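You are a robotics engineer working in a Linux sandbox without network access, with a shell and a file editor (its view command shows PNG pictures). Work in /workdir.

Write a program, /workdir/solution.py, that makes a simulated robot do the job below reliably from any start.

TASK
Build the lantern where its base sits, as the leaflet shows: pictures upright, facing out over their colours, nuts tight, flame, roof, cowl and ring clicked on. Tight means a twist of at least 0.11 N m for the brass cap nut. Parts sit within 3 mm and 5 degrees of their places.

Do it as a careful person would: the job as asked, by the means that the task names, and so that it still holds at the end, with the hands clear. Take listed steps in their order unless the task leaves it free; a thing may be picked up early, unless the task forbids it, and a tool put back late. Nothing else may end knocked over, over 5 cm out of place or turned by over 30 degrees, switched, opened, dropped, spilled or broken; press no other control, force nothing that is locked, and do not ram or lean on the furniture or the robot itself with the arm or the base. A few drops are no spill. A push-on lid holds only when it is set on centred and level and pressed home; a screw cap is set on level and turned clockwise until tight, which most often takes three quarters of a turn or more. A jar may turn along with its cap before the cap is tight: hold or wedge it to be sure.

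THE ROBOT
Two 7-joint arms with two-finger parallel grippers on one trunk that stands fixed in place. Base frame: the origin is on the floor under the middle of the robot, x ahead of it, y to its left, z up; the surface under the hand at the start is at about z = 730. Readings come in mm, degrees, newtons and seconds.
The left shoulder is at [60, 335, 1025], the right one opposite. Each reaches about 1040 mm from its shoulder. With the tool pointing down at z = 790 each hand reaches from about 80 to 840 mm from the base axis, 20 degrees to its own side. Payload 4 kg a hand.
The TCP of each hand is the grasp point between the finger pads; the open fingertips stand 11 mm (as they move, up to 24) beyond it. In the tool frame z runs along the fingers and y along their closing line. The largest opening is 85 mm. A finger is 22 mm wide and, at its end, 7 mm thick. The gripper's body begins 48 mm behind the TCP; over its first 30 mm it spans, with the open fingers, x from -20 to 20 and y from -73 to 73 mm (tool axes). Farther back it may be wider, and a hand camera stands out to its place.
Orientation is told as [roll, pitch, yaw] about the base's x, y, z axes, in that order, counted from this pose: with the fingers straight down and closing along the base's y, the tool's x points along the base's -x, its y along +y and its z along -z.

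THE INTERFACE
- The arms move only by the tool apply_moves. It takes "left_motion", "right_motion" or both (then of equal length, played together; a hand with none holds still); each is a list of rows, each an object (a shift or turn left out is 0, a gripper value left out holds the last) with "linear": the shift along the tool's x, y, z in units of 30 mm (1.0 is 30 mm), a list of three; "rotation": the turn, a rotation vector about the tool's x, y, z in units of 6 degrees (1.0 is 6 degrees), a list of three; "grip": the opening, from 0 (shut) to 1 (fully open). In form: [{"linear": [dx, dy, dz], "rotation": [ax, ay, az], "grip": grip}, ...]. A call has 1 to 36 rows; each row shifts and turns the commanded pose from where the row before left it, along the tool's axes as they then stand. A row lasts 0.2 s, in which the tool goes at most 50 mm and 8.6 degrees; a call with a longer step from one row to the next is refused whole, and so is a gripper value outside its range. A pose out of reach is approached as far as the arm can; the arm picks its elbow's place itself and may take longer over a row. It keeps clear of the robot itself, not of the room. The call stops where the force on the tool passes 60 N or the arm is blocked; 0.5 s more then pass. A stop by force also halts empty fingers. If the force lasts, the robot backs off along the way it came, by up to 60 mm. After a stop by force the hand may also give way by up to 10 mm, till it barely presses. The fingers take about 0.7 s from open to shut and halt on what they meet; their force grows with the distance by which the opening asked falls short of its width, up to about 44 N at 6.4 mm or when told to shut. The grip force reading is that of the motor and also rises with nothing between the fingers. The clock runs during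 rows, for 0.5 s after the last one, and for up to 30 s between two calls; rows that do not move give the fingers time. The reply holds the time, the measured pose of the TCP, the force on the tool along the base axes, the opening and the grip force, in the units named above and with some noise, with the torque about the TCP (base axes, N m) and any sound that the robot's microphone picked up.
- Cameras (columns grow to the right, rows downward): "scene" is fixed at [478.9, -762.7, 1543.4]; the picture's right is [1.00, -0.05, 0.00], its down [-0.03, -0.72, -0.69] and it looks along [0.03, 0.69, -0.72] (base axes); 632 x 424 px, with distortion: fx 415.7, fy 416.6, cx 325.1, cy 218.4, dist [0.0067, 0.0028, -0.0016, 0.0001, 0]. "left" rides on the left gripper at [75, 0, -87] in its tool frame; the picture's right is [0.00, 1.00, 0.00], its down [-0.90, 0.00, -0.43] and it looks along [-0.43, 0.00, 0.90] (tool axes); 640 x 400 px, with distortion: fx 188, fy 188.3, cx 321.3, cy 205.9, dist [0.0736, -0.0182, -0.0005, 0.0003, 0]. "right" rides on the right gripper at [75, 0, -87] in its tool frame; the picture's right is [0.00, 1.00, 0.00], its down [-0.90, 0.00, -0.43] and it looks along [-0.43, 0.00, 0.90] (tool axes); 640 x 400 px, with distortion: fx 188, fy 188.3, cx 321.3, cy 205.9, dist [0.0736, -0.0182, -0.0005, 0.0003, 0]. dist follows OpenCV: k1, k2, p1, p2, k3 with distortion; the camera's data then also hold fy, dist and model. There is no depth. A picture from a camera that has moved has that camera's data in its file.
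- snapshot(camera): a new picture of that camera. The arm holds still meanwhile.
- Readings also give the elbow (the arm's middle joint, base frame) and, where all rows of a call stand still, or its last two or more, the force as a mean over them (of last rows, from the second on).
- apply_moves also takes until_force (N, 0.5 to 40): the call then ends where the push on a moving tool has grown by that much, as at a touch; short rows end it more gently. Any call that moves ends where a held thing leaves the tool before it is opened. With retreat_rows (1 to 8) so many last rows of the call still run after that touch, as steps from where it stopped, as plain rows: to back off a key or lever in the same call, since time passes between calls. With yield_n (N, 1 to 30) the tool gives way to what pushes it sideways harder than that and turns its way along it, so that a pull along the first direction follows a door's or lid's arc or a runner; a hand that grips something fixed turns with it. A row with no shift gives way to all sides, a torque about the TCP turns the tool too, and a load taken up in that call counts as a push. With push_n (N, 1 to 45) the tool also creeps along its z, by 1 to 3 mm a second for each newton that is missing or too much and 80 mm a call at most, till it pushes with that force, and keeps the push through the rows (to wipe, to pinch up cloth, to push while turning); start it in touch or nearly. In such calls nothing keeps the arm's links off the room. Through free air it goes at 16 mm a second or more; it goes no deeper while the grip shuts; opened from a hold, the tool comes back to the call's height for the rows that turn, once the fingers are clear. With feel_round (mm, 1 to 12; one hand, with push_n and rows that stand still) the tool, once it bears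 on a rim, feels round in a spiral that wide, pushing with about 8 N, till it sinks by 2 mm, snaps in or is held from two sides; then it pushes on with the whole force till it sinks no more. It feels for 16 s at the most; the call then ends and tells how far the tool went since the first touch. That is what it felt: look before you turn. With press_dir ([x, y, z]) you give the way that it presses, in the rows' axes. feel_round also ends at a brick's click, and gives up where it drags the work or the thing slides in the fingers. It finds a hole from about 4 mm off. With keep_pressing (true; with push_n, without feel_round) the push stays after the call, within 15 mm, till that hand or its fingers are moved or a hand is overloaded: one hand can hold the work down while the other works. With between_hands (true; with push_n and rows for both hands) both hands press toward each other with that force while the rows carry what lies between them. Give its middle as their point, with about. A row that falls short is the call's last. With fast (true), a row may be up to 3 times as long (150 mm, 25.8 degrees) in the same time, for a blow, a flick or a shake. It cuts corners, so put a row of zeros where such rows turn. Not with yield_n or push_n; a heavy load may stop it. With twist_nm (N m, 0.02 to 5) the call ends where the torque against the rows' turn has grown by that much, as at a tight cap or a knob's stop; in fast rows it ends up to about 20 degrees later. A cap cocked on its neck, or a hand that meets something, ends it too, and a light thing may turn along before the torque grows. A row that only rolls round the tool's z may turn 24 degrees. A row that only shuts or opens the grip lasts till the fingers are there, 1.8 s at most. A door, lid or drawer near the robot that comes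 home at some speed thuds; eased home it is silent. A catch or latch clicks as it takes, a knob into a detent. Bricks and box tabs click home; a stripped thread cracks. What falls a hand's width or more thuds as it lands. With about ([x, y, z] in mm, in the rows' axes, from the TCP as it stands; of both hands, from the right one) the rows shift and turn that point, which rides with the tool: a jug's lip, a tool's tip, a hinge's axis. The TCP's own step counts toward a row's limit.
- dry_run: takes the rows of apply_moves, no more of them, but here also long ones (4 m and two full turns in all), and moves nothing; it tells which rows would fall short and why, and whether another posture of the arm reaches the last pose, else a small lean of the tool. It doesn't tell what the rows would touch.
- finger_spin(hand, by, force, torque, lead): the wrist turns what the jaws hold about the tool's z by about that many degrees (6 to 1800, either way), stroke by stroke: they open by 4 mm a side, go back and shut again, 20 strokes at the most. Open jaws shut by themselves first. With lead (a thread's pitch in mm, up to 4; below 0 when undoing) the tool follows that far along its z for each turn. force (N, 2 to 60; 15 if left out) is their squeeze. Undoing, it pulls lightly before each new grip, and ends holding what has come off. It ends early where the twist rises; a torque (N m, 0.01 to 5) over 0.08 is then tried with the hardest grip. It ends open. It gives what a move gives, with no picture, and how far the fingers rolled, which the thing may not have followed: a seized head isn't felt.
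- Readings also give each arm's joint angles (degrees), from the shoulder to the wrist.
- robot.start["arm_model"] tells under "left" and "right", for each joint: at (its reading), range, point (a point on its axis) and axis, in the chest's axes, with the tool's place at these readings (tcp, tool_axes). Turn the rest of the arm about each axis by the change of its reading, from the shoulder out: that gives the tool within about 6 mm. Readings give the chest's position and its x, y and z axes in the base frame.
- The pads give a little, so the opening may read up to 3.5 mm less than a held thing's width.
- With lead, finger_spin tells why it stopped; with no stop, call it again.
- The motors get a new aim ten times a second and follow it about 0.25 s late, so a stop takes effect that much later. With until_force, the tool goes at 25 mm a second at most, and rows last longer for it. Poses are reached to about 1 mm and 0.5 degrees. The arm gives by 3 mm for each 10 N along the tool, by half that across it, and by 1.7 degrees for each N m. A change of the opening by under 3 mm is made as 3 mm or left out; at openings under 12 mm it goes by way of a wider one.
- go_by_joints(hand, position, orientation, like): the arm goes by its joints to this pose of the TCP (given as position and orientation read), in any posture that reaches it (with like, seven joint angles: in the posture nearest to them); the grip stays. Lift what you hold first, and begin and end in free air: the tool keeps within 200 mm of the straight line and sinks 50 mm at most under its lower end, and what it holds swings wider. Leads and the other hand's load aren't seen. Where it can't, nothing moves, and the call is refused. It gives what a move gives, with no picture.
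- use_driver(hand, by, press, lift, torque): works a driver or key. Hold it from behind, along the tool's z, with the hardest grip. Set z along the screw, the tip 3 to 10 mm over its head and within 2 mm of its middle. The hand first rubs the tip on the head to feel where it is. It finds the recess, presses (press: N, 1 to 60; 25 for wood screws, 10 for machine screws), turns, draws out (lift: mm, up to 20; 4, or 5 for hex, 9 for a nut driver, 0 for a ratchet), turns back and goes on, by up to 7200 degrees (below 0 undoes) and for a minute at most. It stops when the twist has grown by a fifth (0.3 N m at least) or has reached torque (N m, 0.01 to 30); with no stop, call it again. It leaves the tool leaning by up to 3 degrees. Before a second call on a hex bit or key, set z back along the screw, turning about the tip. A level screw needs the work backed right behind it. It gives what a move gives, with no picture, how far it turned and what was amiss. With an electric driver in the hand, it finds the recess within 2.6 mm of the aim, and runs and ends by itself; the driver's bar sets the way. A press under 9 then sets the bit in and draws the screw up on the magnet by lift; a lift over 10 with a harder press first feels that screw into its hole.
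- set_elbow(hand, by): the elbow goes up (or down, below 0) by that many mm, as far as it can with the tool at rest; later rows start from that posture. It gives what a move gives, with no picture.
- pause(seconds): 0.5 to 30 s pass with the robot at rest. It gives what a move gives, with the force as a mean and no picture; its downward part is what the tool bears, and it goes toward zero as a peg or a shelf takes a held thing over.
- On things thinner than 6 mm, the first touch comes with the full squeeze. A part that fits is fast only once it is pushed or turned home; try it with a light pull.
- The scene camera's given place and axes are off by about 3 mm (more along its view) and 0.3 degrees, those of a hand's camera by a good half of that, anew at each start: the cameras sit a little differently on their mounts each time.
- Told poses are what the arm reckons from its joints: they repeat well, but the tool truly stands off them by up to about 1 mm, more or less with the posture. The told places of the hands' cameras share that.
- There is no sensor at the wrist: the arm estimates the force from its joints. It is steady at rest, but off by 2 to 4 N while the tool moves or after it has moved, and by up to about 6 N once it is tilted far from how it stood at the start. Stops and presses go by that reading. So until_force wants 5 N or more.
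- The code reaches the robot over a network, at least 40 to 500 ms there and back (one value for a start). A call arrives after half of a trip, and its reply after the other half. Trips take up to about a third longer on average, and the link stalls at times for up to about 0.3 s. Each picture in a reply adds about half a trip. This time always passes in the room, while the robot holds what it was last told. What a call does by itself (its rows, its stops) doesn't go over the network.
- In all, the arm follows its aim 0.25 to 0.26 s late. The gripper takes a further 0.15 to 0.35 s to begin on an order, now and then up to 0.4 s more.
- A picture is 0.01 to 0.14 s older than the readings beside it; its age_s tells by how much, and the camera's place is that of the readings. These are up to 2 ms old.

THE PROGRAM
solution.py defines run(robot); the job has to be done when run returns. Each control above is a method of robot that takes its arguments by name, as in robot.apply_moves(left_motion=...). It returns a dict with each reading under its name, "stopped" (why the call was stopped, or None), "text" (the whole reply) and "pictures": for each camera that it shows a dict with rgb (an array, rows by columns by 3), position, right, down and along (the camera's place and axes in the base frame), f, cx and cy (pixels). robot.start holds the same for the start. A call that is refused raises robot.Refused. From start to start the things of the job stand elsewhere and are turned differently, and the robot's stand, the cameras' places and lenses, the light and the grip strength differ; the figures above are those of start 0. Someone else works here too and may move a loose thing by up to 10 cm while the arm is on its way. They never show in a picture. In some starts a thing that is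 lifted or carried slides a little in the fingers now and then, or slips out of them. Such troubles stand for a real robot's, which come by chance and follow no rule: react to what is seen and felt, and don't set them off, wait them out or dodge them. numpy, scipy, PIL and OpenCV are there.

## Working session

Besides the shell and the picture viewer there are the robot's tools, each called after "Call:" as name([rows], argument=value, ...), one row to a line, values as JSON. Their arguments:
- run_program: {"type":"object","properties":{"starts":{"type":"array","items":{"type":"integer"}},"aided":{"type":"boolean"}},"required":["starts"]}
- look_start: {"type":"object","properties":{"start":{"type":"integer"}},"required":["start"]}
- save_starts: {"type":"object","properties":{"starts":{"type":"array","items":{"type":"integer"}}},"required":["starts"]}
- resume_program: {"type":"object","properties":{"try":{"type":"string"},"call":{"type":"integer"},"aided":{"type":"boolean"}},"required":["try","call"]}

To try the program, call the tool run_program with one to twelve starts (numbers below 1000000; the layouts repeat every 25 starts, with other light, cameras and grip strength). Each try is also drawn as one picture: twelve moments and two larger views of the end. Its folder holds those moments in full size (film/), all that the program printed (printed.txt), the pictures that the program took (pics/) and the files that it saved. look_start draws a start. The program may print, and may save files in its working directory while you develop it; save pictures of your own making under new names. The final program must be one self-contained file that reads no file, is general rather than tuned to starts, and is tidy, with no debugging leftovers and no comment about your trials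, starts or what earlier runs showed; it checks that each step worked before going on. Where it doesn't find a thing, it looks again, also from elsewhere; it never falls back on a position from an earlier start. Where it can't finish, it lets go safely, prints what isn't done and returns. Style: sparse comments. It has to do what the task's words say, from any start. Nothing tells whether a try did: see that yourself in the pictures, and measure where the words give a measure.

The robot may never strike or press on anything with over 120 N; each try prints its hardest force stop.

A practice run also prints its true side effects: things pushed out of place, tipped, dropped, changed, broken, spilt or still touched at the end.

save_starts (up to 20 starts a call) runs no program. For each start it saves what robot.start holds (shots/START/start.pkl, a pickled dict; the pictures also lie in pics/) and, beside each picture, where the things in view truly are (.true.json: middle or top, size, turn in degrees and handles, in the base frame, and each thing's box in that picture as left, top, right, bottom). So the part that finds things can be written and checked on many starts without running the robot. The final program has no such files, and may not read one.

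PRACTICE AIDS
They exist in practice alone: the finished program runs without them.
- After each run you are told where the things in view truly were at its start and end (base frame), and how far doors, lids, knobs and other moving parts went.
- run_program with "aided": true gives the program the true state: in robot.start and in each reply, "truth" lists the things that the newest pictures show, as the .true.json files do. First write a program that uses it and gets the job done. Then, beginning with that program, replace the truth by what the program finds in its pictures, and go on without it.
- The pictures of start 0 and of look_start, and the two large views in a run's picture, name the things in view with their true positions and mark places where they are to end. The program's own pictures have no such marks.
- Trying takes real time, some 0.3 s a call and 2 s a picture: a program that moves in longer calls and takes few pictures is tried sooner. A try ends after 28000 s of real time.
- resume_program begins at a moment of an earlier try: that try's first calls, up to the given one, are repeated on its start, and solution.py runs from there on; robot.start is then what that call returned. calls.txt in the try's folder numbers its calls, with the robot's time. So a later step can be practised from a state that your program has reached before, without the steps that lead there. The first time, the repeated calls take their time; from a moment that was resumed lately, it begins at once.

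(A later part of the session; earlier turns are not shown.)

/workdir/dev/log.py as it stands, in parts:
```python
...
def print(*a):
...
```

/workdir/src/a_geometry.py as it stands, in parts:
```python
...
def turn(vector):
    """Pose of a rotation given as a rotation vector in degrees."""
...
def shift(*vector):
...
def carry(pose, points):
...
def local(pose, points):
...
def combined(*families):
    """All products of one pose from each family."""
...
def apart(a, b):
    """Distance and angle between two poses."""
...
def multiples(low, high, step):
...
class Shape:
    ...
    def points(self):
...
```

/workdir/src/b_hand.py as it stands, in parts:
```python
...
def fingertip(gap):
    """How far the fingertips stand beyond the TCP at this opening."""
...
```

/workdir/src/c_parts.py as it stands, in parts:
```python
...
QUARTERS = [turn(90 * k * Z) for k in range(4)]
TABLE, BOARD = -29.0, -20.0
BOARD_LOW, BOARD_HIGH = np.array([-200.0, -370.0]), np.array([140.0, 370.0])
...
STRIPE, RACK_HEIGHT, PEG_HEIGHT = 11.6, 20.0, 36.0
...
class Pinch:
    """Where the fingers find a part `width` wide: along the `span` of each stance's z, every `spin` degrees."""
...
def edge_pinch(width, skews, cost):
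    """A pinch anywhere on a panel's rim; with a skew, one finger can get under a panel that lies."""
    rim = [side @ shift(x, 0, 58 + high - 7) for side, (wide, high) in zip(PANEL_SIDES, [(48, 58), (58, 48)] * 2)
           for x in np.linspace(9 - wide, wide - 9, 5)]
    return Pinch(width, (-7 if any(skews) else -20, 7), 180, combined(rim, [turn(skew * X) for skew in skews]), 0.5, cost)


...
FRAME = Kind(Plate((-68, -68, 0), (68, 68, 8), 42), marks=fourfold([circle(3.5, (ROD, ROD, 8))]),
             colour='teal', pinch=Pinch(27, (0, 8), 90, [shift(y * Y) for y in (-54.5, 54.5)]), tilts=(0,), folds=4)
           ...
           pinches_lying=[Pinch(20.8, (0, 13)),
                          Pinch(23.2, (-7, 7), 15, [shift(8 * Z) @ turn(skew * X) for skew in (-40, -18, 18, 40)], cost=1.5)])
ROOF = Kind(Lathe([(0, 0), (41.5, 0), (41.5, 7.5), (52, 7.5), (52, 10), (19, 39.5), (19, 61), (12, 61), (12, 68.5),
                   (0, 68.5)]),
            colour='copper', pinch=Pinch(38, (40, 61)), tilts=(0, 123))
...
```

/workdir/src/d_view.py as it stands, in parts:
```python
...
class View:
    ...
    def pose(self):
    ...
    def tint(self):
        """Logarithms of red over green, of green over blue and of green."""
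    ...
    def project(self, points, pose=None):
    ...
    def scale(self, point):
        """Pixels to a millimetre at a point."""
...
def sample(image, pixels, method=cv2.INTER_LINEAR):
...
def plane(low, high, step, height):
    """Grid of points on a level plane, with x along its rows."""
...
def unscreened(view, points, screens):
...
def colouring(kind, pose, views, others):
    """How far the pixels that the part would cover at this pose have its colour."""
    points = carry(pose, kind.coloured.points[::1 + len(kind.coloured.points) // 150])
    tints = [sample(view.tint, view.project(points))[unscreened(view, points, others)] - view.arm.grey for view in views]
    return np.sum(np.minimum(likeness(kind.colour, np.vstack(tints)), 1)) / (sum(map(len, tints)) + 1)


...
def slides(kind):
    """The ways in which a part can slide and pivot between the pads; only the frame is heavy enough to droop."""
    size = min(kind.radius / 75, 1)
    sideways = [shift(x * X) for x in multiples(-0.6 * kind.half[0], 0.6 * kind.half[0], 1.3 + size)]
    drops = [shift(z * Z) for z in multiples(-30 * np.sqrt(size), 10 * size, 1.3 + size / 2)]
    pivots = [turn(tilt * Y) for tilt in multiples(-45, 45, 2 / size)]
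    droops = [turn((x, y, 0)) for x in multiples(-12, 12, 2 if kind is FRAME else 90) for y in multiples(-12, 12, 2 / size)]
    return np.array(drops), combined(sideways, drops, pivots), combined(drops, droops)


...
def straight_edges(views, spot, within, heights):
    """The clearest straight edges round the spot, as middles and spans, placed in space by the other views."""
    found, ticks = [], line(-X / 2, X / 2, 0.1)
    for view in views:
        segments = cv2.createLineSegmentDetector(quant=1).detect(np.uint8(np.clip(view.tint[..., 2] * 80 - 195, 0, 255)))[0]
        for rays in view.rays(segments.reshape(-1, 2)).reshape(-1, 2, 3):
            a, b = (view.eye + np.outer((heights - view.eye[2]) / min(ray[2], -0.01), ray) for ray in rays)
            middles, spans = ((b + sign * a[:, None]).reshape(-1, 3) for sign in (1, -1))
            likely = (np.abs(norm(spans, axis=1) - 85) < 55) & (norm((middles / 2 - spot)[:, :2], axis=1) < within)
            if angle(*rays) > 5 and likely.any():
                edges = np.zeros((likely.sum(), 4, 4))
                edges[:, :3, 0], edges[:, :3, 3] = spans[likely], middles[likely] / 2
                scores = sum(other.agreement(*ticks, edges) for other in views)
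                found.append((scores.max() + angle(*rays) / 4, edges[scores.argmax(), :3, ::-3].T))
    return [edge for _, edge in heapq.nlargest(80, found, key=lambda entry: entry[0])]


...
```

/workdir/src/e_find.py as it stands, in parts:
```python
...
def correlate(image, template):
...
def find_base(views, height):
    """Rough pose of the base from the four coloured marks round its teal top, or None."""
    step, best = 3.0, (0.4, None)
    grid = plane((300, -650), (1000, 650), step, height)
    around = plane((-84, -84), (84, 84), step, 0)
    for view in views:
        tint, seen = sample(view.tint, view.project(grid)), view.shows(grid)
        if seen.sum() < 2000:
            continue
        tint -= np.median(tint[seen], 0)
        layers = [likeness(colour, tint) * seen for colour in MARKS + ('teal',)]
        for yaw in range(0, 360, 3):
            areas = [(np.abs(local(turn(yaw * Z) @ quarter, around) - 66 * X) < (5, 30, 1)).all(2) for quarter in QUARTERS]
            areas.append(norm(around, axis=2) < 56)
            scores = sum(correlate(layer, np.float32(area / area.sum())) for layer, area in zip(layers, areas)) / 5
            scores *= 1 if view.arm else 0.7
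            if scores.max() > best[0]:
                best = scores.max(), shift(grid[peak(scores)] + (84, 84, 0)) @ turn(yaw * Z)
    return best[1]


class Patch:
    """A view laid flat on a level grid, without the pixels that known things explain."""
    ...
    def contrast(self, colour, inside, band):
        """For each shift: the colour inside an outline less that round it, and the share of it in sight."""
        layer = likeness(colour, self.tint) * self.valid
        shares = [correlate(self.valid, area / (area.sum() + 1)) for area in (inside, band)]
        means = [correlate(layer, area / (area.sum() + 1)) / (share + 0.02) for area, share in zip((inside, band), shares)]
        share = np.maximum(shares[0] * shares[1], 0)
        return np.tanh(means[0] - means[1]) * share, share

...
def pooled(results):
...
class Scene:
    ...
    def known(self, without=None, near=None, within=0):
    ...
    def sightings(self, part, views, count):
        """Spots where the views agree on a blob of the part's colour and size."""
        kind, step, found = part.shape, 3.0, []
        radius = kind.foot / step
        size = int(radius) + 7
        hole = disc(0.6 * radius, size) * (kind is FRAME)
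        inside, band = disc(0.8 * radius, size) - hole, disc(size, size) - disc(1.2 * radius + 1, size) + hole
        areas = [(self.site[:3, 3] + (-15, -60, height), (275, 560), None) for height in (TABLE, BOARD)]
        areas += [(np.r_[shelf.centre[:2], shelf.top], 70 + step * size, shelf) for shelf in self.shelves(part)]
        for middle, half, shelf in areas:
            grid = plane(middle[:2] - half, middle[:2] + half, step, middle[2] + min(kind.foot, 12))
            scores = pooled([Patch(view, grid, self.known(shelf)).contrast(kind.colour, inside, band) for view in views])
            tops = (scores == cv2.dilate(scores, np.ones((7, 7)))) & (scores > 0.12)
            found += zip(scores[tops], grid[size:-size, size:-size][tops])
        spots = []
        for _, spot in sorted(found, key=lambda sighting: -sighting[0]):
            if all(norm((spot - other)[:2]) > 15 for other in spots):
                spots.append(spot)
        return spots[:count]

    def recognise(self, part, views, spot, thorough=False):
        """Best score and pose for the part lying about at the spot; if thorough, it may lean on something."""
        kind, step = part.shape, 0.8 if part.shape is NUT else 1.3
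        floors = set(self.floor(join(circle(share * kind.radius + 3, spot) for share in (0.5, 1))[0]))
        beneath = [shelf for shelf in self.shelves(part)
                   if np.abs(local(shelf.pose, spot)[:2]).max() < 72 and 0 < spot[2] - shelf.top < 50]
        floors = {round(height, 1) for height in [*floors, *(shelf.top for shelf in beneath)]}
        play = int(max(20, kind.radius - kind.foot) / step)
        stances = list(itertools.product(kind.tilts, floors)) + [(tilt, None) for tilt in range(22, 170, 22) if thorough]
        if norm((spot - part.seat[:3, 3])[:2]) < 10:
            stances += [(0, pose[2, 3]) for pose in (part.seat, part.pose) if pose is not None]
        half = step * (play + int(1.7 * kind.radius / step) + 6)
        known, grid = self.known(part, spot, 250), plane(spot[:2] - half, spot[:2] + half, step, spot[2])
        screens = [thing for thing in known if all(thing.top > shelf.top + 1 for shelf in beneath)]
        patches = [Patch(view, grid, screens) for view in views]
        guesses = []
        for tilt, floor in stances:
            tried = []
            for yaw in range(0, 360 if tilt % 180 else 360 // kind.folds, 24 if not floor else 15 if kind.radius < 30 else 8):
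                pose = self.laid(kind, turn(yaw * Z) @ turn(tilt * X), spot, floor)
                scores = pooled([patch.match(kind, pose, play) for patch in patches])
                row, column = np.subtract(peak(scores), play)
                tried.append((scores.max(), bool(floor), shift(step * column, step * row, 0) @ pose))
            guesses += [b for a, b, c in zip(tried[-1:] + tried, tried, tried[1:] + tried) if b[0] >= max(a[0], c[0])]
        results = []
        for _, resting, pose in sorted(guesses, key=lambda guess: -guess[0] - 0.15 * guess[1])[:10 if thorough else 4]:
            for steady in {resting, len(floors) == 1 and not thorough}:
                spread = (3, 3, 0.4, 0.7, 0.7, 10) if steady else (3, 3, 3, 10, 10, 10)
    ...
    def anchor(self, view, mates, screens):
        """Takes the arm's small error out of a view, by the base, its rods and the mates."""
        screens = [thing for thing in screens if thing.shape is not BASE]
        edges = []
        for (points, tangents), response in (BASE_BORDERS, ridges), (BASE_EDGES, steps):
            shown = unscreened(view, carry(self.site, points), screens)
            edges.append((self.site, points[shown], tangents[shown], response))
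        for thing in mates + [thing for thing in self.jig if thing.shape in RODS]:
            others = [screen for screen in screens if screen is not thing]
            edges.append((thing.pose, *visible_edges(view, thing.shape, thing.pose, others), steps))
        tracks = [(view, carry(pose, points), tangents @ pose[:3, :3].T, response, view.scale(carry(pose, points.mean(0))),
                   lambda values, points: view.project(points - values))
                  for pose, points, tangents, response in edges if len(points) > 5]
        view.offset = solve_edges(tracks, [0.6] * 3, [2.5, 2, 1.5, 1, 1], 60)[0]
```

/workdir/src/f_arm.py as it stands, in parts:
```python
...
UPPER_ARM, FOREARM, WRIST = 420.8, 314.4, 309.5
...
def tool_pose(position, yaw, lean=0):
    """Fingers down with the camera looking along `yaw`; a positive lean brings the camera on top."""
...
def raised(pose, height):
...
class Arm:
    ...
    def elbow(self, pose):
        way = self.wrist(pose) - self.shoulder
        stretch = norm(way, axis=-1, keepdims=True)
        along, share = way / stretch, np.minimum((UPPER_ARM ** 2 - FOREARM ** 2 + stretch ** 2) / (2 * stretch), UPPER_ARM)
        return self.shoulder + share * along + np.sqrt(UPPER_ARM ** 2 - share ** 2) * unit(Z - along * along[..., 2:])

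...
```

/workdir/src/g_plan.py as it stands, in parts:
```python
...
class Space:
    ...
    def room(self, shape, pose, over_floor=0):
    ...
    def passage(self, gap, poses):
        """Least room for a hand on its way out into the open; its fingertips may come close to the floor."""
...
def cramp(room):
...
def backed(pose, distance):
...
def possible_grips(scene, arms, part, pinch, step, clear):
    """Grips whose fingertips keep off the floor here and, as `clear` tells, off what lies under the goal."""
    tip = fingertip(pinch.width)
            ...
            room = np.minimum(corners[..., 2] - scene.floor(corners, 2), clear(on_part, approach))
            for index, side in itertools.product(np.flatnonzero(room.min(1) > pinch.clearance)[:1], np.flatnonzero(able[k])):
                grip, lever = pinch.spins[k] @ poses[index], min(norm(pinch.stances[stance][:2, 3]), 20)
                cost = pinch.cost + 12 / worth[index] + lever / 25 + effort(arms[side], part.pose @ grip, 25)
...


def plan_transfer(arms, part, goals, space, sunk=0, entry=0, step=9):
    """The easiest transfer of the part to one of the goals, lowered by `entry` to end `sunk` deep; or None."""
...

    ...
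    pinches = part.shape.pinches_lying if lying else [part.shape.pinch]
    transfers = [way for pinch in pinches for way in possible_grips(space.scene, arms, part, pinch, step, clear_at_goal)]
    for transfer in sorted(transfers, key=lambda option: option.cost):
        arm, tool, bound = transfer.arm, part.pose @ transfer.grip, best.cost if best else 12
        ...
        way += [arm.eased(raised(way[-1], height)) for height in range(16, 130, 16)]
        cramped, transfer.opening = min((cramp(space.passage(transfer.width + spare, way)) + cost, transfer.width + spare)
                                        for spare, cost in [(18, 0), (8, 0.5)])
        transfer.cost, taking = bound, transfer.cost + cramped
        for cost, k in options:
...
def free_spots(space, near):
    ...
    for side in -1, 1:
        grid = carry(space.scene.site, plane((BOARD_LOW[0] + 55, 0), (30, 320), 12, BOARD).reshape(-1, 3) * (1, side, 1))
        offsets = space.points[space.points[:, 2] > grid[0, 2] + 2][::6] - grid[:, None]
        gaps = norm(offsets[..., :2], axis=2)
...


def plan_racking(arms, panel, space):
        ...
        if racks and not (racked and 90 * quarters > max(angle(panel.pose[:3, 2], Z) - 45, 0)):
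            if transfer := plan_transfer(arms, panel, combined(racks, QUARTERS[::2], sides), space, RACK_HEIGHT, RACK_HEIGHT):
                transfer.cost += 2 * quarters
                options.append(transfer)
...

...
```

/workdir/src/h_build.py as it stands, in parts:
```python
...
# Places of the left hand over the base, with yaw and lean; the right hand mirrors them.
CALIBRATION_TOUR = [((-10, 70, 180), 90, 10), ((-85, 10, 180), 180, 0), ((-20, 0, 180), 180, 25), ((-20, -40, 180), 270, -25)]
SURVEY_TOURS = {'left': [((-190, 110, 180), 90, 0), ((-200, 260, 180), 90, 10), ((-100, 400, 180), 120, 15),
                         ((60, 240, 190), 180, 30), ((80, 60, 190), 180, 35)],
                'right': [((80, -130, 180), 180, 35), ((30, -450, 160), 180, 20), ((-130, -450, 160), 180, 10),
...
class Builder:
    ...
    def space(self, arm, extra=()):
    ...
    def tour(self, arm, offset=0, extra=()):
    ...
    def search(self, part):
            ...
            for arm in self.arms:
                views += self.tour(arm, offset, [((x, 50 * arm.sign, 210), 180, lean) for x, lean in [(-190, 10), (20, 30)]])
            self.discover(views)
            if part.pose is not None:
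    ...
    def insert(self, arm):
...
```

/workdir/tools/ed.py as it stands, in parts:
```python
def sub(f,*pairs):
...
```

```bash
cd /workdir && sed -n 271,530p src/h_*.py; cat dev/log.py
```

```text
        for stand in self.scene.stands:
            if norm((carry(goal, part.shape.centre) - stand.centre)[:2]) < stand.shape.half[0] / 2 + 3:
                part.origin = goal
                with part.bound_for(stand, goal):
                    self.insert(arm)
                part.certain = True
                return
        self.move(arm, arm.eased(raised(tool, 42)))
        if arm.feel(raised(tool, 4), 5):
            arm.feel(raised(tool, -0.5), 1)
        arm.follow([arm.pose])
        self.release(arm)

    def post_helper(self, arm):
        """Brings the free hand's camera to where it sees the held part and its mates from the side."""
        helper, part = self.other(arm), arm.part
        wide, _, high = part.shape.corners.max(0)
        targets = carry(part.pose, [(x * wide, 0, z) for x in (-0.8, 0, 0.8) for z in (-20, 0, high / 3, high / 1.5)])
        lowered = Thing(arm.hand.shape, part.seat @ inverse(arm.hold))
        space = Space(self.scene, self.scene.known() + [arm.hand, lowered])
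        bones = cKDTree(np.vstack([arm.bones(arm.pose), arm.bones(lowered.pose)]))

        def bother(pose):
            berth = bones.query(helper.bones(pose))[0].min()
            return np.inf if berth < 160 else max(220 - berth, 0) / 40 + edgewise(part, pose)

        poses = space.viewpoints(helper, targets, [part, lowered], 110 + 0.6 * part.shape.radius, 65,
                                 [part.centre - carry(arm.pose, CAMERA_AT)], bother)
        return helper if self.take_station(helper, poses, space) else None

    def lower(self, arm, seat):
        """Slides the held part down to its seat; returns how far above that it stops."""
        legs = [(arm.part.entry - 17, 1.2), (10, 5)] if arm.part.guided else []
        for height, step in legs + [(-14, 1.3)]:
            descent = (arm.aim @ arm.hold)[2, 3] - seat[2, 3] - height
            if descent > 0.5 and not arm.feel(raised(arm.aim, -descent), step):
                break
        return arm.part.pose[2, 3] - seat[2, 3]

    def insert(self, arm):
        part = arm.part

        def over(seat, height):
            return raised(seat, part.entry + height) @ inverse(arm.hold)

        self.move(arm, arm.eased(over(true_seat(part), 30)))
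        helper = self.post_helper(arm)
        for offset in RETRY_OFFSETS:
            seat = self.sight(arm, helper)
            aimed = over(seat @ shift(*offset, 0), 2.5)
            if not arm.approach(aimed, arm.hold[:3, 3]):
                arm.follow([raised(arm.pose, 10)] * 2)
                arm.approach(raised(aimed, arm.pose[2, 3] - aimed[2, 3] - 7), arm.hold[:3, 3])
            proud = self.lower(arm, seat)
            if proud > 3 and part.shape is not PANEL:
                arm.feel_round()
                proud = self.lower(arm, seat)
            if 3 < proud < 25:
                proud = self.lower(arm, self.sight(arm, helper))
            if proud < (25 if part.guided else 3.5):
                self.release(arm)
                views = [hand.look() for hand in (arm, helper) if hand] if proud < 3.5 else self.inspect(part)
                return self.confirm(part, part.seat, views)
            arm.feel(raised(arm.pose, max(part.entry + 7 - proud, 7)), 5, 12)
        raise Mishap(f'the {part.name} does not go home')

    def confirm(self, part, seat, views):
        """Checks in pictures that a part that was let go sits in its seat."""
        guesses = [(raised(seat, proud), (1.5, 1.5, 2, 1.5, 1.5, 3), proud / 500) for proud in range(0, 1 + 24 * part.guided, 4)]
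        part.pose, support = best_fit(part.shape, guesses, views, self.scene.known(part, part.centre, 200))
        if support < 0.3 or norm(carry(seat, part.shape.centre) - part.centre) > 5:
            raise Mishap(f'the {part.name} is not seen in its seat')
        part.pose = seat

    def grip_seated(self, part, width, height):
        """Grips a seated part with the fingertips at this height on it, as upright as an arm can; returns that arm."""
        options = []
        for arm, lean in itertools.product(self.arms, range(-20, 21)):
            tools = part.pose @ part.shape.repeats @ backed(tool_pose((height + abs(lean) / 5) * Z, 0, lean), fingertip(width))
            costs = abs(lean) + effort(arm, tools, 3) + np.abs(arm.posture(tools)[2]) / 200
            options.append((costs.min(), arm, tools[costs.argmin()]))
        _, arm, tool = min(options, key=lambda option: option[0])
        self.call_up(arm)
        self.move(arm, arm.eased(raised(tool, 45)), width + 12)
        arm.follow([arm.eased(raised(tool, 25))], step=10)
        if not self.take_hold(arm, tool, width):
            self.release(arm)
            part.placed = False
            raise Mishap(f'the {part.name} is not in its seat')
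        return arm

    def press(self, part):
        if not any('snap' in arm.sounds for arm in self.arms):
            arm = self.grip_seated(part, part.knob[0], part.knob[1] + 1.5)
            arm.bear_down()
            self.release(arm)
            if 'snap' not in arm.sounds:
                part.placed = False
                raise Mishap(f'the {part.name} did not click')
        for arm in self.arms:
            arm.sounds = ''

    def tighten(self, nut):
        arm = self.grip_seated(nut, NUT.pinch.width, 3)
        for _ in range(7):
            arm.call('finger_spin', hand=arm.side, by=1500, force=20, torque=0.16, lead=PITCH / 2)
            slipped_at = re.findall(r'at about ([\d.]+) N m', arm.reply['text'])
            tight = 'rose to the torque' in arm.reply['text'] or any(float(twist) >= 0.13 for twist in slipped_at)
            if tight or arm.gap < arm.width or arm.outstretched:
                break
        self.release(arm)
        nut.pose = raised(nut.seat, -THREAD)
        if not tight:
            raise Mishap('a cap nut is not tight yet')
        self.confirm(nut, nut.pose, [arm.look()])

    def recover(self):
        """Puts back what a hand still holds and brings both hands clear."""
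        for arm in sorted(self.arms, key=lambda arm: arm.part is not None):
            if arm.part:
                self.lift(arm)
                self.put_down(arm, arm.part.origin)
            try:
                self.park(arm)
            except Mishap:
                arm.feel(arm.eased(raised(backed(arm.aim, 30), 30)), 5, 15)
                self.park(arm)

    def fallen(self, part):
        """Where to look first for a part that has slipped out."""
        for pose in part.origin, part.seat:
            if norm((part.centre - carry(pose, part.shape.centre))[:2]) < 15:
                return pose
        back = 40 * unit((part.origin - part.pose)[:3, 3] * (1, 1, 0))
        return self.scene.laid(part.shape, shift(-part.pose[:3, 3]) @ part.pose, part.centre + back)

    def set_aside(self, part):
        space, options = Space(self.scene, self.scene.known(part)), []
        for part.pose in part.pose @ part.shape.flips:
            if transfer := plan_detour(self.arms, part, space):
                options.append((transfer, part.pose))
        if not options:
            raise Mishap(f'the {part.name} cannot be reached')
        transfer, part.pose = min(options, key=lambda option: option[0].cost)
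        self.pick(part, transfer)
        self.put_down(transfer.arm, transfer.goal)

    def clear_ahead(self, part):
        """Moves a part out while it can be had, if the lantern would hem it in by the time it is due."""
        def cost(things):
            transfer = self.plan(part, things) or plan_detour(self.arms, part, Space(self.scene, things))
            return transfer.cost if transfer else np.inf

        if part.pose is None or norm(local(self.scene.site, part.centre) - 50 * X) > 200:
            return
        if not part.inspected:
            self.locate(part)
        index = self.scene.parts.index(part)
        built = [Thing(earlier.shape, earlier.seat) for earlier in self.scene.parts[:index]]
        left = [later for later in self.scene.parts[index + 1:] if later.pose is not None]
        if cost(self.scene.jig + built + left) > max(cost(self.scene.known(part)) + 0.2, 3):
            self.locate(part)
            if plan_detour(self.arms, part, Space(self.scene, self.scene.known(part))):
                self.set_aside(part)

    def install(self, part):
        while not part.placed:
            if not part.certain:
                self.locate(part)
            if not part.knob and any(np.less(apart(part.pose, part.seat @ r), (2, 8)).all() for r in part.shape.repeats):
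                part.placed = True
            elif transfer := self.plan(part):
                part.seat = transfer.goal
                self.pick(part, transfer)
                self.insert(transfer.arm)
                part.placed = True
            elif part.detours < 6:
                part.detours += 1
                self.set_aside(part)
            else:
                raise Lost(f'the {part.name} offers no grip')
        if part.shape is NUT:
            self.tighten(part)
        if part.knob:
            self.press(part)
        part.done = True

    def persist(self, step, part, tries=12):
        for attempt in range(tries):
            try:
                if attempt:
                    self.recover()
                return step(part)
            except Mishap as mishap:
                print(f'Trouble: {mishap}.')
                if isinstance(mishap, Slipped):
                    part.pose, part.astray = self.fallen(part), True
                    part.tried.clear()
        raise Lost(f'the {part.name} could not be fitted')

    def build(self):
        self.survey()
        parts = self.scene.parts
        for previous, part in zip(parts[-1:] + parts, parts):
            if part.shape in (CUP, POST, PANEL) and previous.shape is not part.shape:
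                for late in parts:
                    if late.shape in (NUT, COWL, RING):
                        self.persist(self.clear_ahead, late)
            self.persist(self.install, part)

    def stand_back(self):
        """Ends with both hands empty and clear; a part that cannot be put back is set down where it is."""
        for attempt in range(4 if self.scene else 0):
            try:
                for arm in self.arms:
                    if arm.part and attempt > 1:
                        arm.feel(raised(arm.aim, -300), 5)
                        self.release(arm)
                return self.recover()
            except Mishap as mishap:
                print(f'Trouble: {mishap}.')


def edgewise(part, tool):
    """Cost of a tool pose whose camera sees little of a panel's faces."""
    sight = unit(local(part.pose, carry(tool, CAMERA_AT)) - part.shape.centre)
    return 9 * (1 - sight[1] ** 2) ** 3 if part.shape is PANEL else 0


def true_seat(part):
    """The part's seat, moved as its mates stand off theirs where it meets them."""
    if not part.mates:
        return part.seat
    middle, foot = carry(part.seat, part.shape.centre), carry(part.seat, part.shape.corners)[:, 2].min()
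    mouth = shift(*middle[:2], foot + part.entry) @ turn((bearing(part.seat[:3, 1]) - 90) * Z)
    nominal = np.array([np.clip(local(mouth, mate.seat[:3, 3]), -46, 46) * X for mate in part.mates])
    actual = np.array([carry(inverse(mouth) @ mate.pose @ inverse(mate.seat) @ mouth, point)
                       for mate, point in zip(part.mates, nominal)])
    skew = np.degrees(actual[:, 1] @ nominal[:, 0] / (nominal[:, 0] @ nominal[:, 0] + 1))
    return mouth @ shift(*actual.mean(0)[:2], 0) @ turn(skew * Z) @ inverse(mouth) @ part.seat


def run(robot):
    builder = Builder(robot)
    try:
        builder.build()
    except (Mishap, Lost) as trouble:
        print(f'Stopped: {trouble}.')
    builder.stand_back()
    left = [part.name for part in builder.scene.parts if not part.done] if builder.scene else ['everything']
    print('Not done: ' + ', '.join(left) + '.' if left else 'The lantern is built.')


# ================================================================ development logging (not in the final program)
import os, pickle, time, traceback, sys
np.set_printoptions(precision=1, suppress=True, linewidth=200)
_T0 = time.time(); _LOG = open('log.txt', 'w'); _say = print
_START = int(os.getcwd().split('start')[-1]) if 'start' in os.getcwd() else -1
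_S = {'b': None, 'n': 0, 't': 0, 'stack': [], 'truth': []}
def print(*a):
    _say('%6.1f' % _S['t'], *a, file=_LOG, flush=True)
_KN = {id(v): k for k, v in list(globals().items()) if isinstance(v, Kind)}
def _pz(pose): return '%s t%.1f@%.0f' % (pose[:3, 3], angle(pose[:3, 2], Z), bearing(pose[:3, 2]))
def _truth(part):
    tt = [t for t in _S['truth'] or [] if part.name in t['name'] and 'centre' in t]
    if not tt or part.pose is None: return ''
    t = min(tt, key=lambda t: norm(t['centre'] - part.centre))
    return 'TRUE-est %s tilt %s/%.1f yaw %s' % (t['centre'] - part.centre, t.get('tilt'), angle(part.pose[:3, 2], Z), t.get('yaw'))
_call = Arm.call
class _Stop(BaseException): pass
LIMIT, REAL = 3900, 7000
def _logged_call(self, control, **k):
    before = self.reply
    if _S['t'] > LIMIT or time.time() - _T0 > REAL: raise _Stop()
    try:
        return _call(self, control, **k)
    finally:
        r, h = self.reply, self.side
        if r is not before:
            old, _S['t'], _S['truth'] = _S['truth'] or [], r['time'], r.get('truth')
            held = [a.part.name for a in _S['b'].arms if a.part]
            for a, b in zip(old, _S['truth'] or []):
                if a['name'] == b['name'] and not any(n in a['name'] for n in held) and norm(np.subtract(a['centre'], b['centre'])) > 4: print('MOVED', a['name'], a['centre'], b['centre'], b.get('tilt'), '/'.join(_S['stack']))
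            ex = [l for l in r['text'].split('\n') if l and not l.startswith(('time', 'left_', 'right_', 'chest', 'left joints', 'right joints'))]
            rows = k.get(h + '_motion', [])
            o = {a: b for a, b in k.items() if a not in (h + '_motion', 'press_dir', 'position', 'orientation', 'like', 'hand')}
            print('   ', h[0], '/'.join(_S['stack'][-1:]), len(rows) or control, o or '', self.pose[:3, 3], np.array(r[h + '_orientation']), 'F', np.array(r[h + '_contact_force']),
                  'M', r[h + '_moment'], 'g', r[h + '_finger_gap'], r[h + '_grasp_force'], 'q', np.round(r[h + '_joint angles']).astype(int), *ex)
Arm.call = _logged_call
def _look(self):
    r = self.robot.snapshot(camera=self.side); p = dict(r['pictures'][self.side]); v = View(p, self)
    _S['truth'] = r.get('truth'); _S['n'] += 1; v.n = _S['n']; sc = _S['b'].scene
    p['rgb'] = cv2.imencode('.png', p['rgb'], [cv2.IMWRITE_PNG_COMPRESSION, 1])[1]
    os.makedirs('v', exist_ok=True)
    pickle.dump(dict(picture=p, side=self.side, pose=self.pose, gap=self.gap, bias=self.bias, mount=self.mount, grey=self.grey, truth=r.get('truth'), tag=list(_S['stack']),
                     site=sc and sc.site, poses=sc and [q.pose for q in sc.parts], seats=sc and [q.seat for q in sc.parts], time=_S['t'],
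                     arms=[(a.pose, a.gap, a.part and sc.parts.index(a.part), a.hold) for a in _S['b'].arms]), open('v/%d.pkl' % v.n, 'wb'))
    print('    look', v.n, self.side[0], '/'.join(_S['stack']))
    return v
Arm.look = _look
_fit = fit
def fit(shape, pose, views, *a, **k):
    out = _fit(shape, pose, views, *a, **k)
    if _S['stack'] and _S['stack'][-1] not in ('recognise', 'held', 'best', 'trace'):
        print('  fit', _KN.get(id(shape)), [v.n for v in views], 'sup %.2f' % out[1], 'd', out[0][:3, 3] - pose[:3, 3], 'rot', rotation_vector(out[0] @ inverse(pose)), '->', _pz(out[0]), 'off', *[v.offset for v in views if v.offset.any()])
        pickle.dump((_KN.get(id(shape)), [(v.n, v.pose) for v in views], pose, out, list(_S['stack'])), open('fits.pkl', 'ab'))
    return out
_held = fit_held
def fit_held(shape, pose, views, *a):
    _S['stack'].append('held'); t0 = time.process_time()
    try: out = _held(shape, pose, views, *a)
    finally: _S['stack'].pop()
    sup = _fit(shape, out, views, [0.01] * 6, 1, others=a[0])[1]
    print('  held', _KN.get(id(shape)), [v.n for v in views], 'sup %.2f' % sup, 'd', out[:3, 3] - pose[:3, 3], 'rot', rotation_vector(out @ inverse(pose)), 'off', *[v.offset for v in views], 'cpu %.0f' % (time.process_time() - t0))
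    pickle.dump((_KN.get(id(shape)), [(v.n, v.pose) for v in views], pose, (out, sup), list(_S['stack'])), open('fits.pkl', 'ab'))
    return out
_best = best_fit
def best_fit(kind, guesses, views, *a):
    if _S['stack'][-1] in ('held', 'trace'): return _best(kind, guesses, views, *a)
    _S['stack'].append('best')
    try: out = _best(kind, guesses, views, *a)
    finally: _S['stack'].pop()
    pose = guesses[0][0]
    print('  fit', _KN.get(id(kind)), [v.n for v in views], 'sup %.2f' % out[1], 'd', out[0][:3, 3] - pose[:3, 3], 'rot', rotation_vector(out[0] @ inverse(pose)))
    pickle.dump((_KN.get(id(kind)), [(v.n, v.pose) for v in views], pose, out, list(_S['stack'])), open('fits.pkl', 'ab'))
    return out
def _wrap(cls, name, after=None):
    if not hasattr(cls, name): return
    f = getattr(cls, name)
    def g(self, *a, **k):
        _S['stack'].append(name); t0 = time.process_time()
        try:
            out = f(self, *a, **k)
        finally:
            _S['stack'].pop()
        if after: after(self, out, time.process_time() - t0, *a, **k)
        return out
    setattr(cls, name, g)
def _rec(self, out, dt, part, views, spot, *a, **k):
    print('  recognise', part.name, [v.n for v in views], spot, k or '', 'score %.2f' % out[0], carry(out[1], part.shape.centre), 'tilt %.0f' % angle(out[1][:3, 2], Z), 'cpu %.0f' % dt)
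    pickle.dump((_KN.get(id(part.shape)), [(v.n, v.pose) for v in views], spot, out[::-1], _S['stack'] + ['recognise']), open('fits.pkl', 'ab'))
def _surv(self, out, dt):
    print('SITE', _pz(self.scene.site), 'yaw %.2f' % bearing(self.scene.site[:3, 0]), [(a.bias, a.mount[:3, 3]) for a in self.arms], 'cpu %.0f' % dt)
    pickle.dump([p.pose for p in self.scene.parts], open('found.pkl', 'wb'))
    for p in self.scene.parts: print('FOUND', p.name, None if p.pose is None else '%s %.0f' % (p.centre, angle(p.pose[:3, 2], Z)))
def _pick(self, out, dt, part, t):
    print('PICKED', part.name, t.arm.side, 'cost %.1f' % t.cost, 'width', t.width, 'open', t.opening, 'lean %.0f->%.0f' % (angle((part.origin @ t.grip)[:3, 2], -Z), angle((t.goal @ t.grip)[:3, 2], -Z)), _truth(part))
def _sight(self, out, dt, arm, *a, **k):
    print('SIGHT', arm.part.name, 'part', _pz(arm.part.pose), 'seat', _pz(out), 'yaw %.1f/%.1f' % (bearing(arm.part.pose[:3, 0]), bearing(out[:3, 0])), _truth(arm.part))
_wrap(Scene, 'trace', lambda s, o, dt, part, views, w: print('  trace', part.name, [v.n for v in views], w, 'score %.2f' % o[0], carry(o[1], part.shape.centre), 'tilt %.0f yaw %.0f normal %.0f' % (angle(o[1][:3, 2], Z), bearing(-o[1][:3, 0]), angle(o[1][:3, 1], Z)), 'cpu %.0f' % dt))
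_wrap(Scene, 'recognise', _rec); _wrap(Builder, 'survey', _surv); _wrap(Builder, 'pick', _pick); _wrap(Builder, 'sight', _sight)
_wrap(Builder, 'locate', lambda s, o, dt, part, *a: print('LOCATED', part.name, part.centre, 'cpu %.0f' % dt, _truth(part)))
_wrap(Builder, 'lower', lambda s, o, dt, arm, *a: print('LOWERED', arm.part.name, 'proud %.1f' % o, _truth(arm.part)))
_wrap(Builder, 'install', lambda s, o, dt, part: print('DONE', part.name, 'real %d' % (time.time() - _T0), _truth(part)))
_wrap(Arm, 'bear_down'); _wrap(Arm, 'unfold', lambda s, o, dt, *a: print('UNFOLDED', s.side, '/'.join(_S['stack'])))
def _manages(self, poses):
    t0 = time.time(); rows = rows_through([self.aim] + poses[:-1:1 + len(poses) // 35] + poses[-1:])
    text = self.robot.dry_run(**{self.side + '_motion': rows})['text']; _S['dry'] = _S.get('dry', 0) + time.time() - t0
    if 'fall short' in text: print('SHORT', self.side, '/'.join(_S['stack']), len(rows), text[-170:], 'real %d' % _S['dry'])
    return 'fall short' not in text
Arm.manages = _manages
for _n in 'calibrate tour search track_down inspect release put_down post_helper insert tighten recover set_aside park move lift confirm press grip_seated'.split(): _wrap(Builder, _n)
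_persist = Builder.persist
TRIES = 6
def _go_on(self, step, part, **k):
    try:
        return _persist(self, step, part, TRIES)
    except Exception as e:
        print('GAVE UP', part.name, e if isinstance(e, (Mishap, Lost)) else traceback.format_exc()); _say('GAVE UP', part.name)
        _S['fails'] = _S.get('fails', 0) + 1
        if _S['fails'] > GO_ON: raise _Stop()
        try: self.recover()
        except Mishap as m:
            print('recover failed', m)
            for a in self.arms:
                a.part = None; a.aim = a.pose; a.set_gap(a.gap + 12); a.follow([a.eased(raised(a.aim, max(0, 1000 - a.aim[2, 3])))])
GO_ON = 1
Builder.persist = _go_on
_init = Builder.__init__
def _new(self, robot):
    _S['b'] = self; _init(self, robot)
Builder.__init__ = _new
_run = run
def run(robot):
    try: _run(robot)
    except _Stop: _say('GUARD')
    except Exception as e:
        print(traceback.format_exc()); _say('CRASH', repr(e)[:100])
```

```bash
cd /workdir && awk 'length>120 {print FILENAME":"FNR": "length}' src/*.py; cat src/*.py > /tmp/final.py; python -m pyflakes /tmp/final.py 2>&1 | head; python - <<'E'
import ast,re,collections
s=open('/tmp/final.py').read()
t=ast.parse(s)
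names=set()
for n in ast.walk(t):
    if isinstance(n,(ast.FunctionDef,ast.ClassDef)): names.add(n.name)
    if isinstance(n,ast.Name) and isinstance(n.ctx,ast.Store): names.add(n.id)
    if isinstance(n,ast.Attribute) and isinstance(n.ctx,ast.Store): names.add(n.attr)
    if isinstance(n,ast.arg): names.add(n.arg)
c=collections.Counter(re.findall(r'\w+',s))
print([n for n in names if c[n]<2])
E
cat tools/ed.py; cat tools/smoke.py | head -80
```

```text
src/c_parts.py:40: 122
src/c_parts.py:82: 126
src/d_view.py:186: 121
src/d_view.py:217: 124
src/d_view.py:237: 124
src/e_find.py:48: 123
src/e_find.py:76: 123
src/e_find.py:147: 121
src/e_find.py:164: 121
src/e_find.py:174: 126
src/e_find.py:299: 123
src/f_arm.py:102: 123
src/g_plan.py:159: 125
src/g_plan.py:179: 121
src/g_plan.py:192: 122
src/g_plan.py:210: 121
src/g_plan.py:230: 126
src/h_build.py:7: 126
src/h_build.py:133: 125
src/h_build.py:339: 129
src/h_build.py:349: 127
src/h_build.py:440: 121
python3.13: No module named pyflakes
[]
def sub(f,*pairs):
    f='/workdir/'+f; s=open(f).read()
    for a,b in zip(pairs[::2],pairs[1::2]):
        assert s.count(a)==1,(s.count(a),a)
        s=s.replace(a,b)
    open(f,'w').write(s)
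def between(f,a,b,new):
    "replace from the start of a up to the start of b (None: end of file)"
    f='/workdir/'+f; s=open(f).read(); assert s.count(a)==1,(s.count(a),a)
    i=s.index(a); j=len(s) if b is None else s.index(b,i+1)
    open(f,'w').write(s[:i]+new+s[j:])
"""Runs the dev build (solution.py) on the fake robot; real perception code is executed once per kind, results ignored."""
import sys,os,time; sys.path.insert(0,'/workdir/tools')
import fake,pickle,numpy as np
n=int(sys.argv[1]) if len(sys.argv)>1 else 8
os.makedirs(f'/tmp/smoke_start{n}',exist_ok=True); os.chdir(f'/tmp/smoke_start{n}')
G={'__name__':'sol'}; exec(compile(open('/workdir/solution.py').read(),'/workdir/solution.py','exec'),G)
poses=pickle.load(open(f'/workdir/tools/found{n}.pkl','rb')); site=fake.shift(660,-25+fake.Y0.get(n,0),759)
r=fake.Robot(n); B,S=G['Builder'],G['Scene']; seen={}
def once(f,result,k=2):
    def g(*a,**kw):
        seen[f]=seen.get(f,0)+1
        if seen[f]<=k: f(*a,**kw)
        return result(*a,**kw)
    return g
G['find_base']=once(G['find_base'],lambda *a:site); G['calibrate']=once(G['calibrate'],lambda *a:(np.eye(4),site,0.8))
fn='_fit' if '_fit' in G else 'fit'; G[fn]=once(G[fn],lambda s,p,*a,**k:(p,0.8),150)
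def disc(self,parts,views):
    for p in parts: p.pose=poses[self.parts.index(p)]
def sp(self,views):
    for p,k in zip([p for p in self.parts if p.mark],(2,1,0,3)): p.pose=site@G['RACKS'][k]; p.certain=True
    return True
S.discover=once(S.discover,disc); S.sort_panels=once(S.sort_panels,sp); S.recognise=once(S.recognise,lambda s,p,*a,**k:(0.8,np.eye(4) if p.pose is None else p.pose),20)
O=list(pickle.load(open('/workdir/tools/lean_b.pkl','rb')).values())
S.trace=once(S.trace,lambda s,p,v,w:(0.8,fake.shift(0,fake.Y0.get(n,0),0)@O[6+seen[TR]%2] if w>100 and p.mark else p.pose)) if (TR:=S.trace) else 0
S.anchor=once(S.anchor,lambda s,v,*a:setattr(v,'offset',np.zeros(3)),30)
pick,init=B.take_hold,B.__init__
def p2(s,a,t,w,*k): r.width=w; return pick(s,a,t,w,*k)
def i2(s,robot): r.b=s; init(s,robot)
B.take_hold,B.__init__=p2,i2
G['run'](r); print('sim',int(r.t),'calls',r.n,'pics',r.pics)
if os.path.exists('log.txt'): os.system('grep -A12 -E "Traceback|Trouble|GAVE" log.txt | cut -c1-200 | head -40; grep -c DONE log.txt')
```

```bash
cd /workdir && cp -r src old/src_pre024 && cat > /tmp/e.py <<'E'
import sys; sys.path.insert(0,'/workdir/tools')
from ed import sub
sub('src/c_parts.py',
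"""    return Pinch(width, (-7 if any(skews) else -20, 7), 180, combined(rim, [turn(skew * X) for skew in skews]), 0.5, cost)
""","""    stances = combined(rim, [turn(skew * X) for skew in skews])
    return Pinch(width, (-7 if any(skews) else -20, 7), 180, stances, 0.5, cost)
""",
"""                          Pinch(23.2, (-7, 7), 15, [shift(8 * Z) @ turn(skew * X) for skew in (-40, -18, 18, 40)], cost=1.5)])
""","""                          Pinch(23.2, (-7, 7), 15, [shift(8 * Z) @ turn(skew * X) for skew in (-40, -18, 18, 40)],
                                cost=1.5)])
""")
sub('src/d_view.py',
"""    tints = [sample(view.tint, view.project(points))[unscreened(view, points, others)] - view.arm.grey for view in views]
""","""    tints = [sample(view.tint, view.project(points))[unscreened(view, points, others)] - view.arm.grey
             for view in views]
""",
"""    droops = [turn((x, y, 0)) for x in multiples(-12, 12, 2 if kind is FRAME else 90) for y in multiples(-12, 12, 2 / size)]
""","""    sags = multiples(-12, 12, 2) if kind is FRAME else [0]
    droops = [turn((sag, tilt, 0)) for sag in sags for tilt in multiples(-12, 12, 2 / size)]
""",
"""        segments = cv2.createLineSegmentDetector(quant=1).detect(np.uint8(np.clip(view.tint[..., 2] * 80 - 195, 0, 255)))[0]
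""","""        brightness = np.uint8(np.clip(view.tint[..., 2] * 80 - 195, 0, 255))
        segments = cv2.createLineSegmentDetector(quant=1).detect(brightness)[0]
""")
sub('src/e_find.py',
"""            areas = [(np.abs(local(turn(yaw * Z) @ quarter, around) - 66 * X) < (5, 30, 1)).all(2) for quarter in QUARTERS]
""","""            areas = [(np.abs(local(side, around) - 66 * X) < (5, 30, 1)).all(2) for side in turn(yaw * Z) @ QUARTERS]
""",
"""        shares = [correlate(self.valid, area / (area.sum() + 1)) for area in (inside, band)]
        means = [correlate(layer, area / (area.sum() + 1)) / (share + 0.02) for area, share in zip((inside, band), shares)]
""","""        areas = [area / (area.sum() + 1) for area in (inside, band)]
        shares = [correlate(self.valid, area) for area in areas]
        means = [correlate(layer, area) / (share + 0.02) for area, share in zip(areas, shares)]
""",
"""            scores = pooled([Patch(view, grid, self.known(shelf)).contrast(kind.colour, inside, band) for view in views])
""","""            patches = (Patch(view, grid, self.known(shelf)) for view in views)
            scores = pooled([patch.contrast(kind.colour, inside, band) for patch in patches])
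""",
"""        stances = list(itertools.product(kind.tilts, floors)) + [(tilt, None) for tilt in range(22, 170, 22) if thorough]
""","""        stances = list(itertools.product(kind.tilts, floors))
        if thorough:
            stances += [(tilt, None) for tilt in range(22, 170, 22)]
""",
"""            tried = []
            for yaw in range(0, 360 if tilt % 180 else 360 // kind.folds, 24 if not floor else 15 if kind.radius < 30 else 8):
""","""            tried, stride = [], 24 if not floor else 15 if kind.radius < 30 else 8
            for yaw in range(0, 360 if tilt % 180 else 360 // kind.folds, stride):
""",
"""        tracks = [(view, carry(pose, points), tangents @ pose[:3, :3].T, response, view.scale(carry(pose, points.mean(0))),
                   lambda values, points: view.project(points - values))
""","""        tracks = [(view, carry(pose, points), tangents @ pose[:3, :3].T, response,
                   view.scale(carry(pose, points.mean(0))), lambda values, points: view.project(points - values))
""")
sub('src/f_arm.py',
"""        along, share = way / stretch, np.minimum((UPPER_ARM ** 2 - FOREARM ** 2 + stretch ** 2) / (2 * stretch), UPPER_ARM)
""","""        along = way / stretch
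        share = np.minimum((UPPER_ARM ** 2 - FOREARM ** 2 + stretch ** 2) / (2 * stretch), UPPER_ARM)
""")
sub('src/g_plan.py',
"""            for index, side in itertools.product(np.flatnonzero(room.min(1) > pinch.clearance)[:1], np.flatnonzero(able[k])):
""","""            roomy = np.flatnonzero(room.min(1) > pinch.clearance)
            for index, side in itertools.product(roomy[:1], np.flatnonzero(able[k])):
""",
"""    transfers = [way for pinch in pinches for way in possible_grips(space.scene, arms, part, pinch, step, clear_at_goal)]
""","""    transfers = [transfer for pinch in pinches
                 for transfer in possible_grips(space.scene, arms, part, pinch, step, clear_at_goal)]
""",
"""        cramped, transfer.opening = min((cramp(space.passage(transfer.width + spare, way)) + cost, transfer.width + spare)
                                        for spare, cost in [(18, 0), (8, 0.5)])
""","""        cramped, transfer.opening = min((cramp(space.passage(opening, way)) + cost, opening)
                                        for opening, cost in [(transfer.width + 18, 0), (transfer.width + 8, 0.5)])
""",
"""        grid = carry(space.scene.site, plane((BOARD_LOW[0] + 55, 0), (30, 320), 12, BOARD).reshape(-1, 3) * (1, side, 1))
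""","""        half = plane((BOARD_LOW[0] + 55, 0), (30, 320), 12, BOARD).reshape(-1, 3) * (1, side, 1)
        grid = carry(space.scene.site, half)
""",
"""            if transfer := plan_transfer(arms, panel, combined(racks, QUARTERS[::2], sides), space, RACK_HEIGHT, RACK_HEIGHT):
""","""            goals = combined(racks, QUARTERS[::2], sides)
            if transfer := plan_transfer(arms, panel, goals, space, RACK_HEIGHT, RACK_HEIGHT):
""")
sub('src/h_build.py',
"""((-20, 0, 180), 180, 25), ((-20, -40, 180), 270, -25)]
""","""((-20, 0, 180), 180, 25),
                    ((-20, -40, 180), 270, -25)]
""",
"""                views += self.tour(arm, offset, [((x, 50 * arm.sign, 210), 180, lean) for x, lean in [(-190, 10), (20, 30)]])
""","""                round_base = [((x, 50 * arm.sign, 210), 180, lean) for x, lean in [(-190, 10), (20, 30)]]
                views += self.tour(arm, offset, round_base)
""",
"""        guesses = [(raised(seat, proud), (1.5, 1.5, 2, 1.5, 1.5, 3), proud / 500) for proud in range(0, 1 + 24 * part.guided, 4)]
""","""        guesses = [(raised(seat, proud), (1.5, 1.5, 2, 1.5, 1.5, 3), proud / 500)
                   for proud in range(0, 1 + 24 * part.guided, 4)]
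""",
"""            tools = part.pose @ part.shape.repeats @ backed(tool_pose((height + abs(lean) / 5) * Z, 0, lean), fingertip(width))
""","""            grip = backed(tool_pose((height + abs(lean) / 5) * Z, 0, lean), fingertip(width))
            tools = part.pose @ part.shape.repeats @ grip
""",
"""            if not part.knob and any(np.less(apart(part.pose, part.seat @ r), (2, 8)).all() for r in part.shape.repeats):
""","""            seats = part.seat @ part.shape.repeats
            if not part.knob and any(np.less(apart(part.pose, seat), (2, 8)).all() for seat in seats):
""")
E
python /tmp/e.py && awk 'length>120 {print FILENAME":"FNR": "length}' src/*.py; tools/mk.sh && time OMP_NUM_THREADS=1 python tools/smoke.py 8 | grep -v strain; cat exp/drop.py exp/x22.py
```

```text
2275 solution.py
20
sim 1578 calls 599 pics 169

_DROP = {'row': None}
_send = Arm.send
def _dropping(self, rows, **k):
    if _DROP['row'] is not None and self.part and _S['stack'][-2:] in (['insert', 'move'], ['put_down', 'move']):
        n, _DROP['row'] = min(_DROP['row'], len(rows) - 1), None
        rows = [dict(r) for r in rows[:n + 3]]; rows[n]['grip'] = (self.gap + 7) / 85
        part, self.part = self.part, None
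        _send(self, rows); self.aim = self.pose; part.pose = self.pose @ self.hold
        _send(self, [{'grip': 0}]); print('DROPPED', part.name, 'row', n, self.pose[:3, 3], _truth(part))
        raise Slipped(f'the {part.name} slipped out')
    return _send(self, rows, **k)
Arm.send = _dropping

def _exp(self):
    global LIMIT, TRIES, GO_ON, REAL
    LIMIT, TRIES, GO_ON, REAL = 2600, 4, 9, 2400
    rs = np.random.RandomState(_START)
    self.survey(); P = self.scene.parts
    if _START % 3:
        for i, p in enumerate(P[4:12]):
            if i >= 4 or i == _START % 4: _DROP['row'] = rs.randint(0, 9)
            self.persist(self.install, p)
            if not p.done and p.shape is POST: return
        return
    def fetch(p):
        for _ in range(7):
            if not p.certain: self.locate(p)
            if t := self.plan(p):
                self.pick(p, t)
                if _DROP['row'] is not None: self.insert(t.arm)
                self.put_down(t.arm, p.origin); print('DONE', p.name); return
            p.detours += 1; self.set_aside(p)
        raise Lost('no grip')
    for i in [0, 1, 2, 3, 17, 18, 19, 12, 13]:
        _DROP['row'] = rs.randint(0, 9)
        self.persist(fetch, P[i])
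Builder.build = _exp
real	1m2.668s
user	1m2.082s
sys	0m0.320s
```

```bash
cd /workdir && cat src/*.py > solution.py && python -m py_compile solution.py && cp -r src old/src_024 && OMP_NUM_THREADS=1 python tools/smoke.py 8 | grep -v strain | tail -5; wc solution.py
```

```text
20
The lantern is built.
sim 1578 calls 599 pics 169
  2138  12728 105409 solution.py
```

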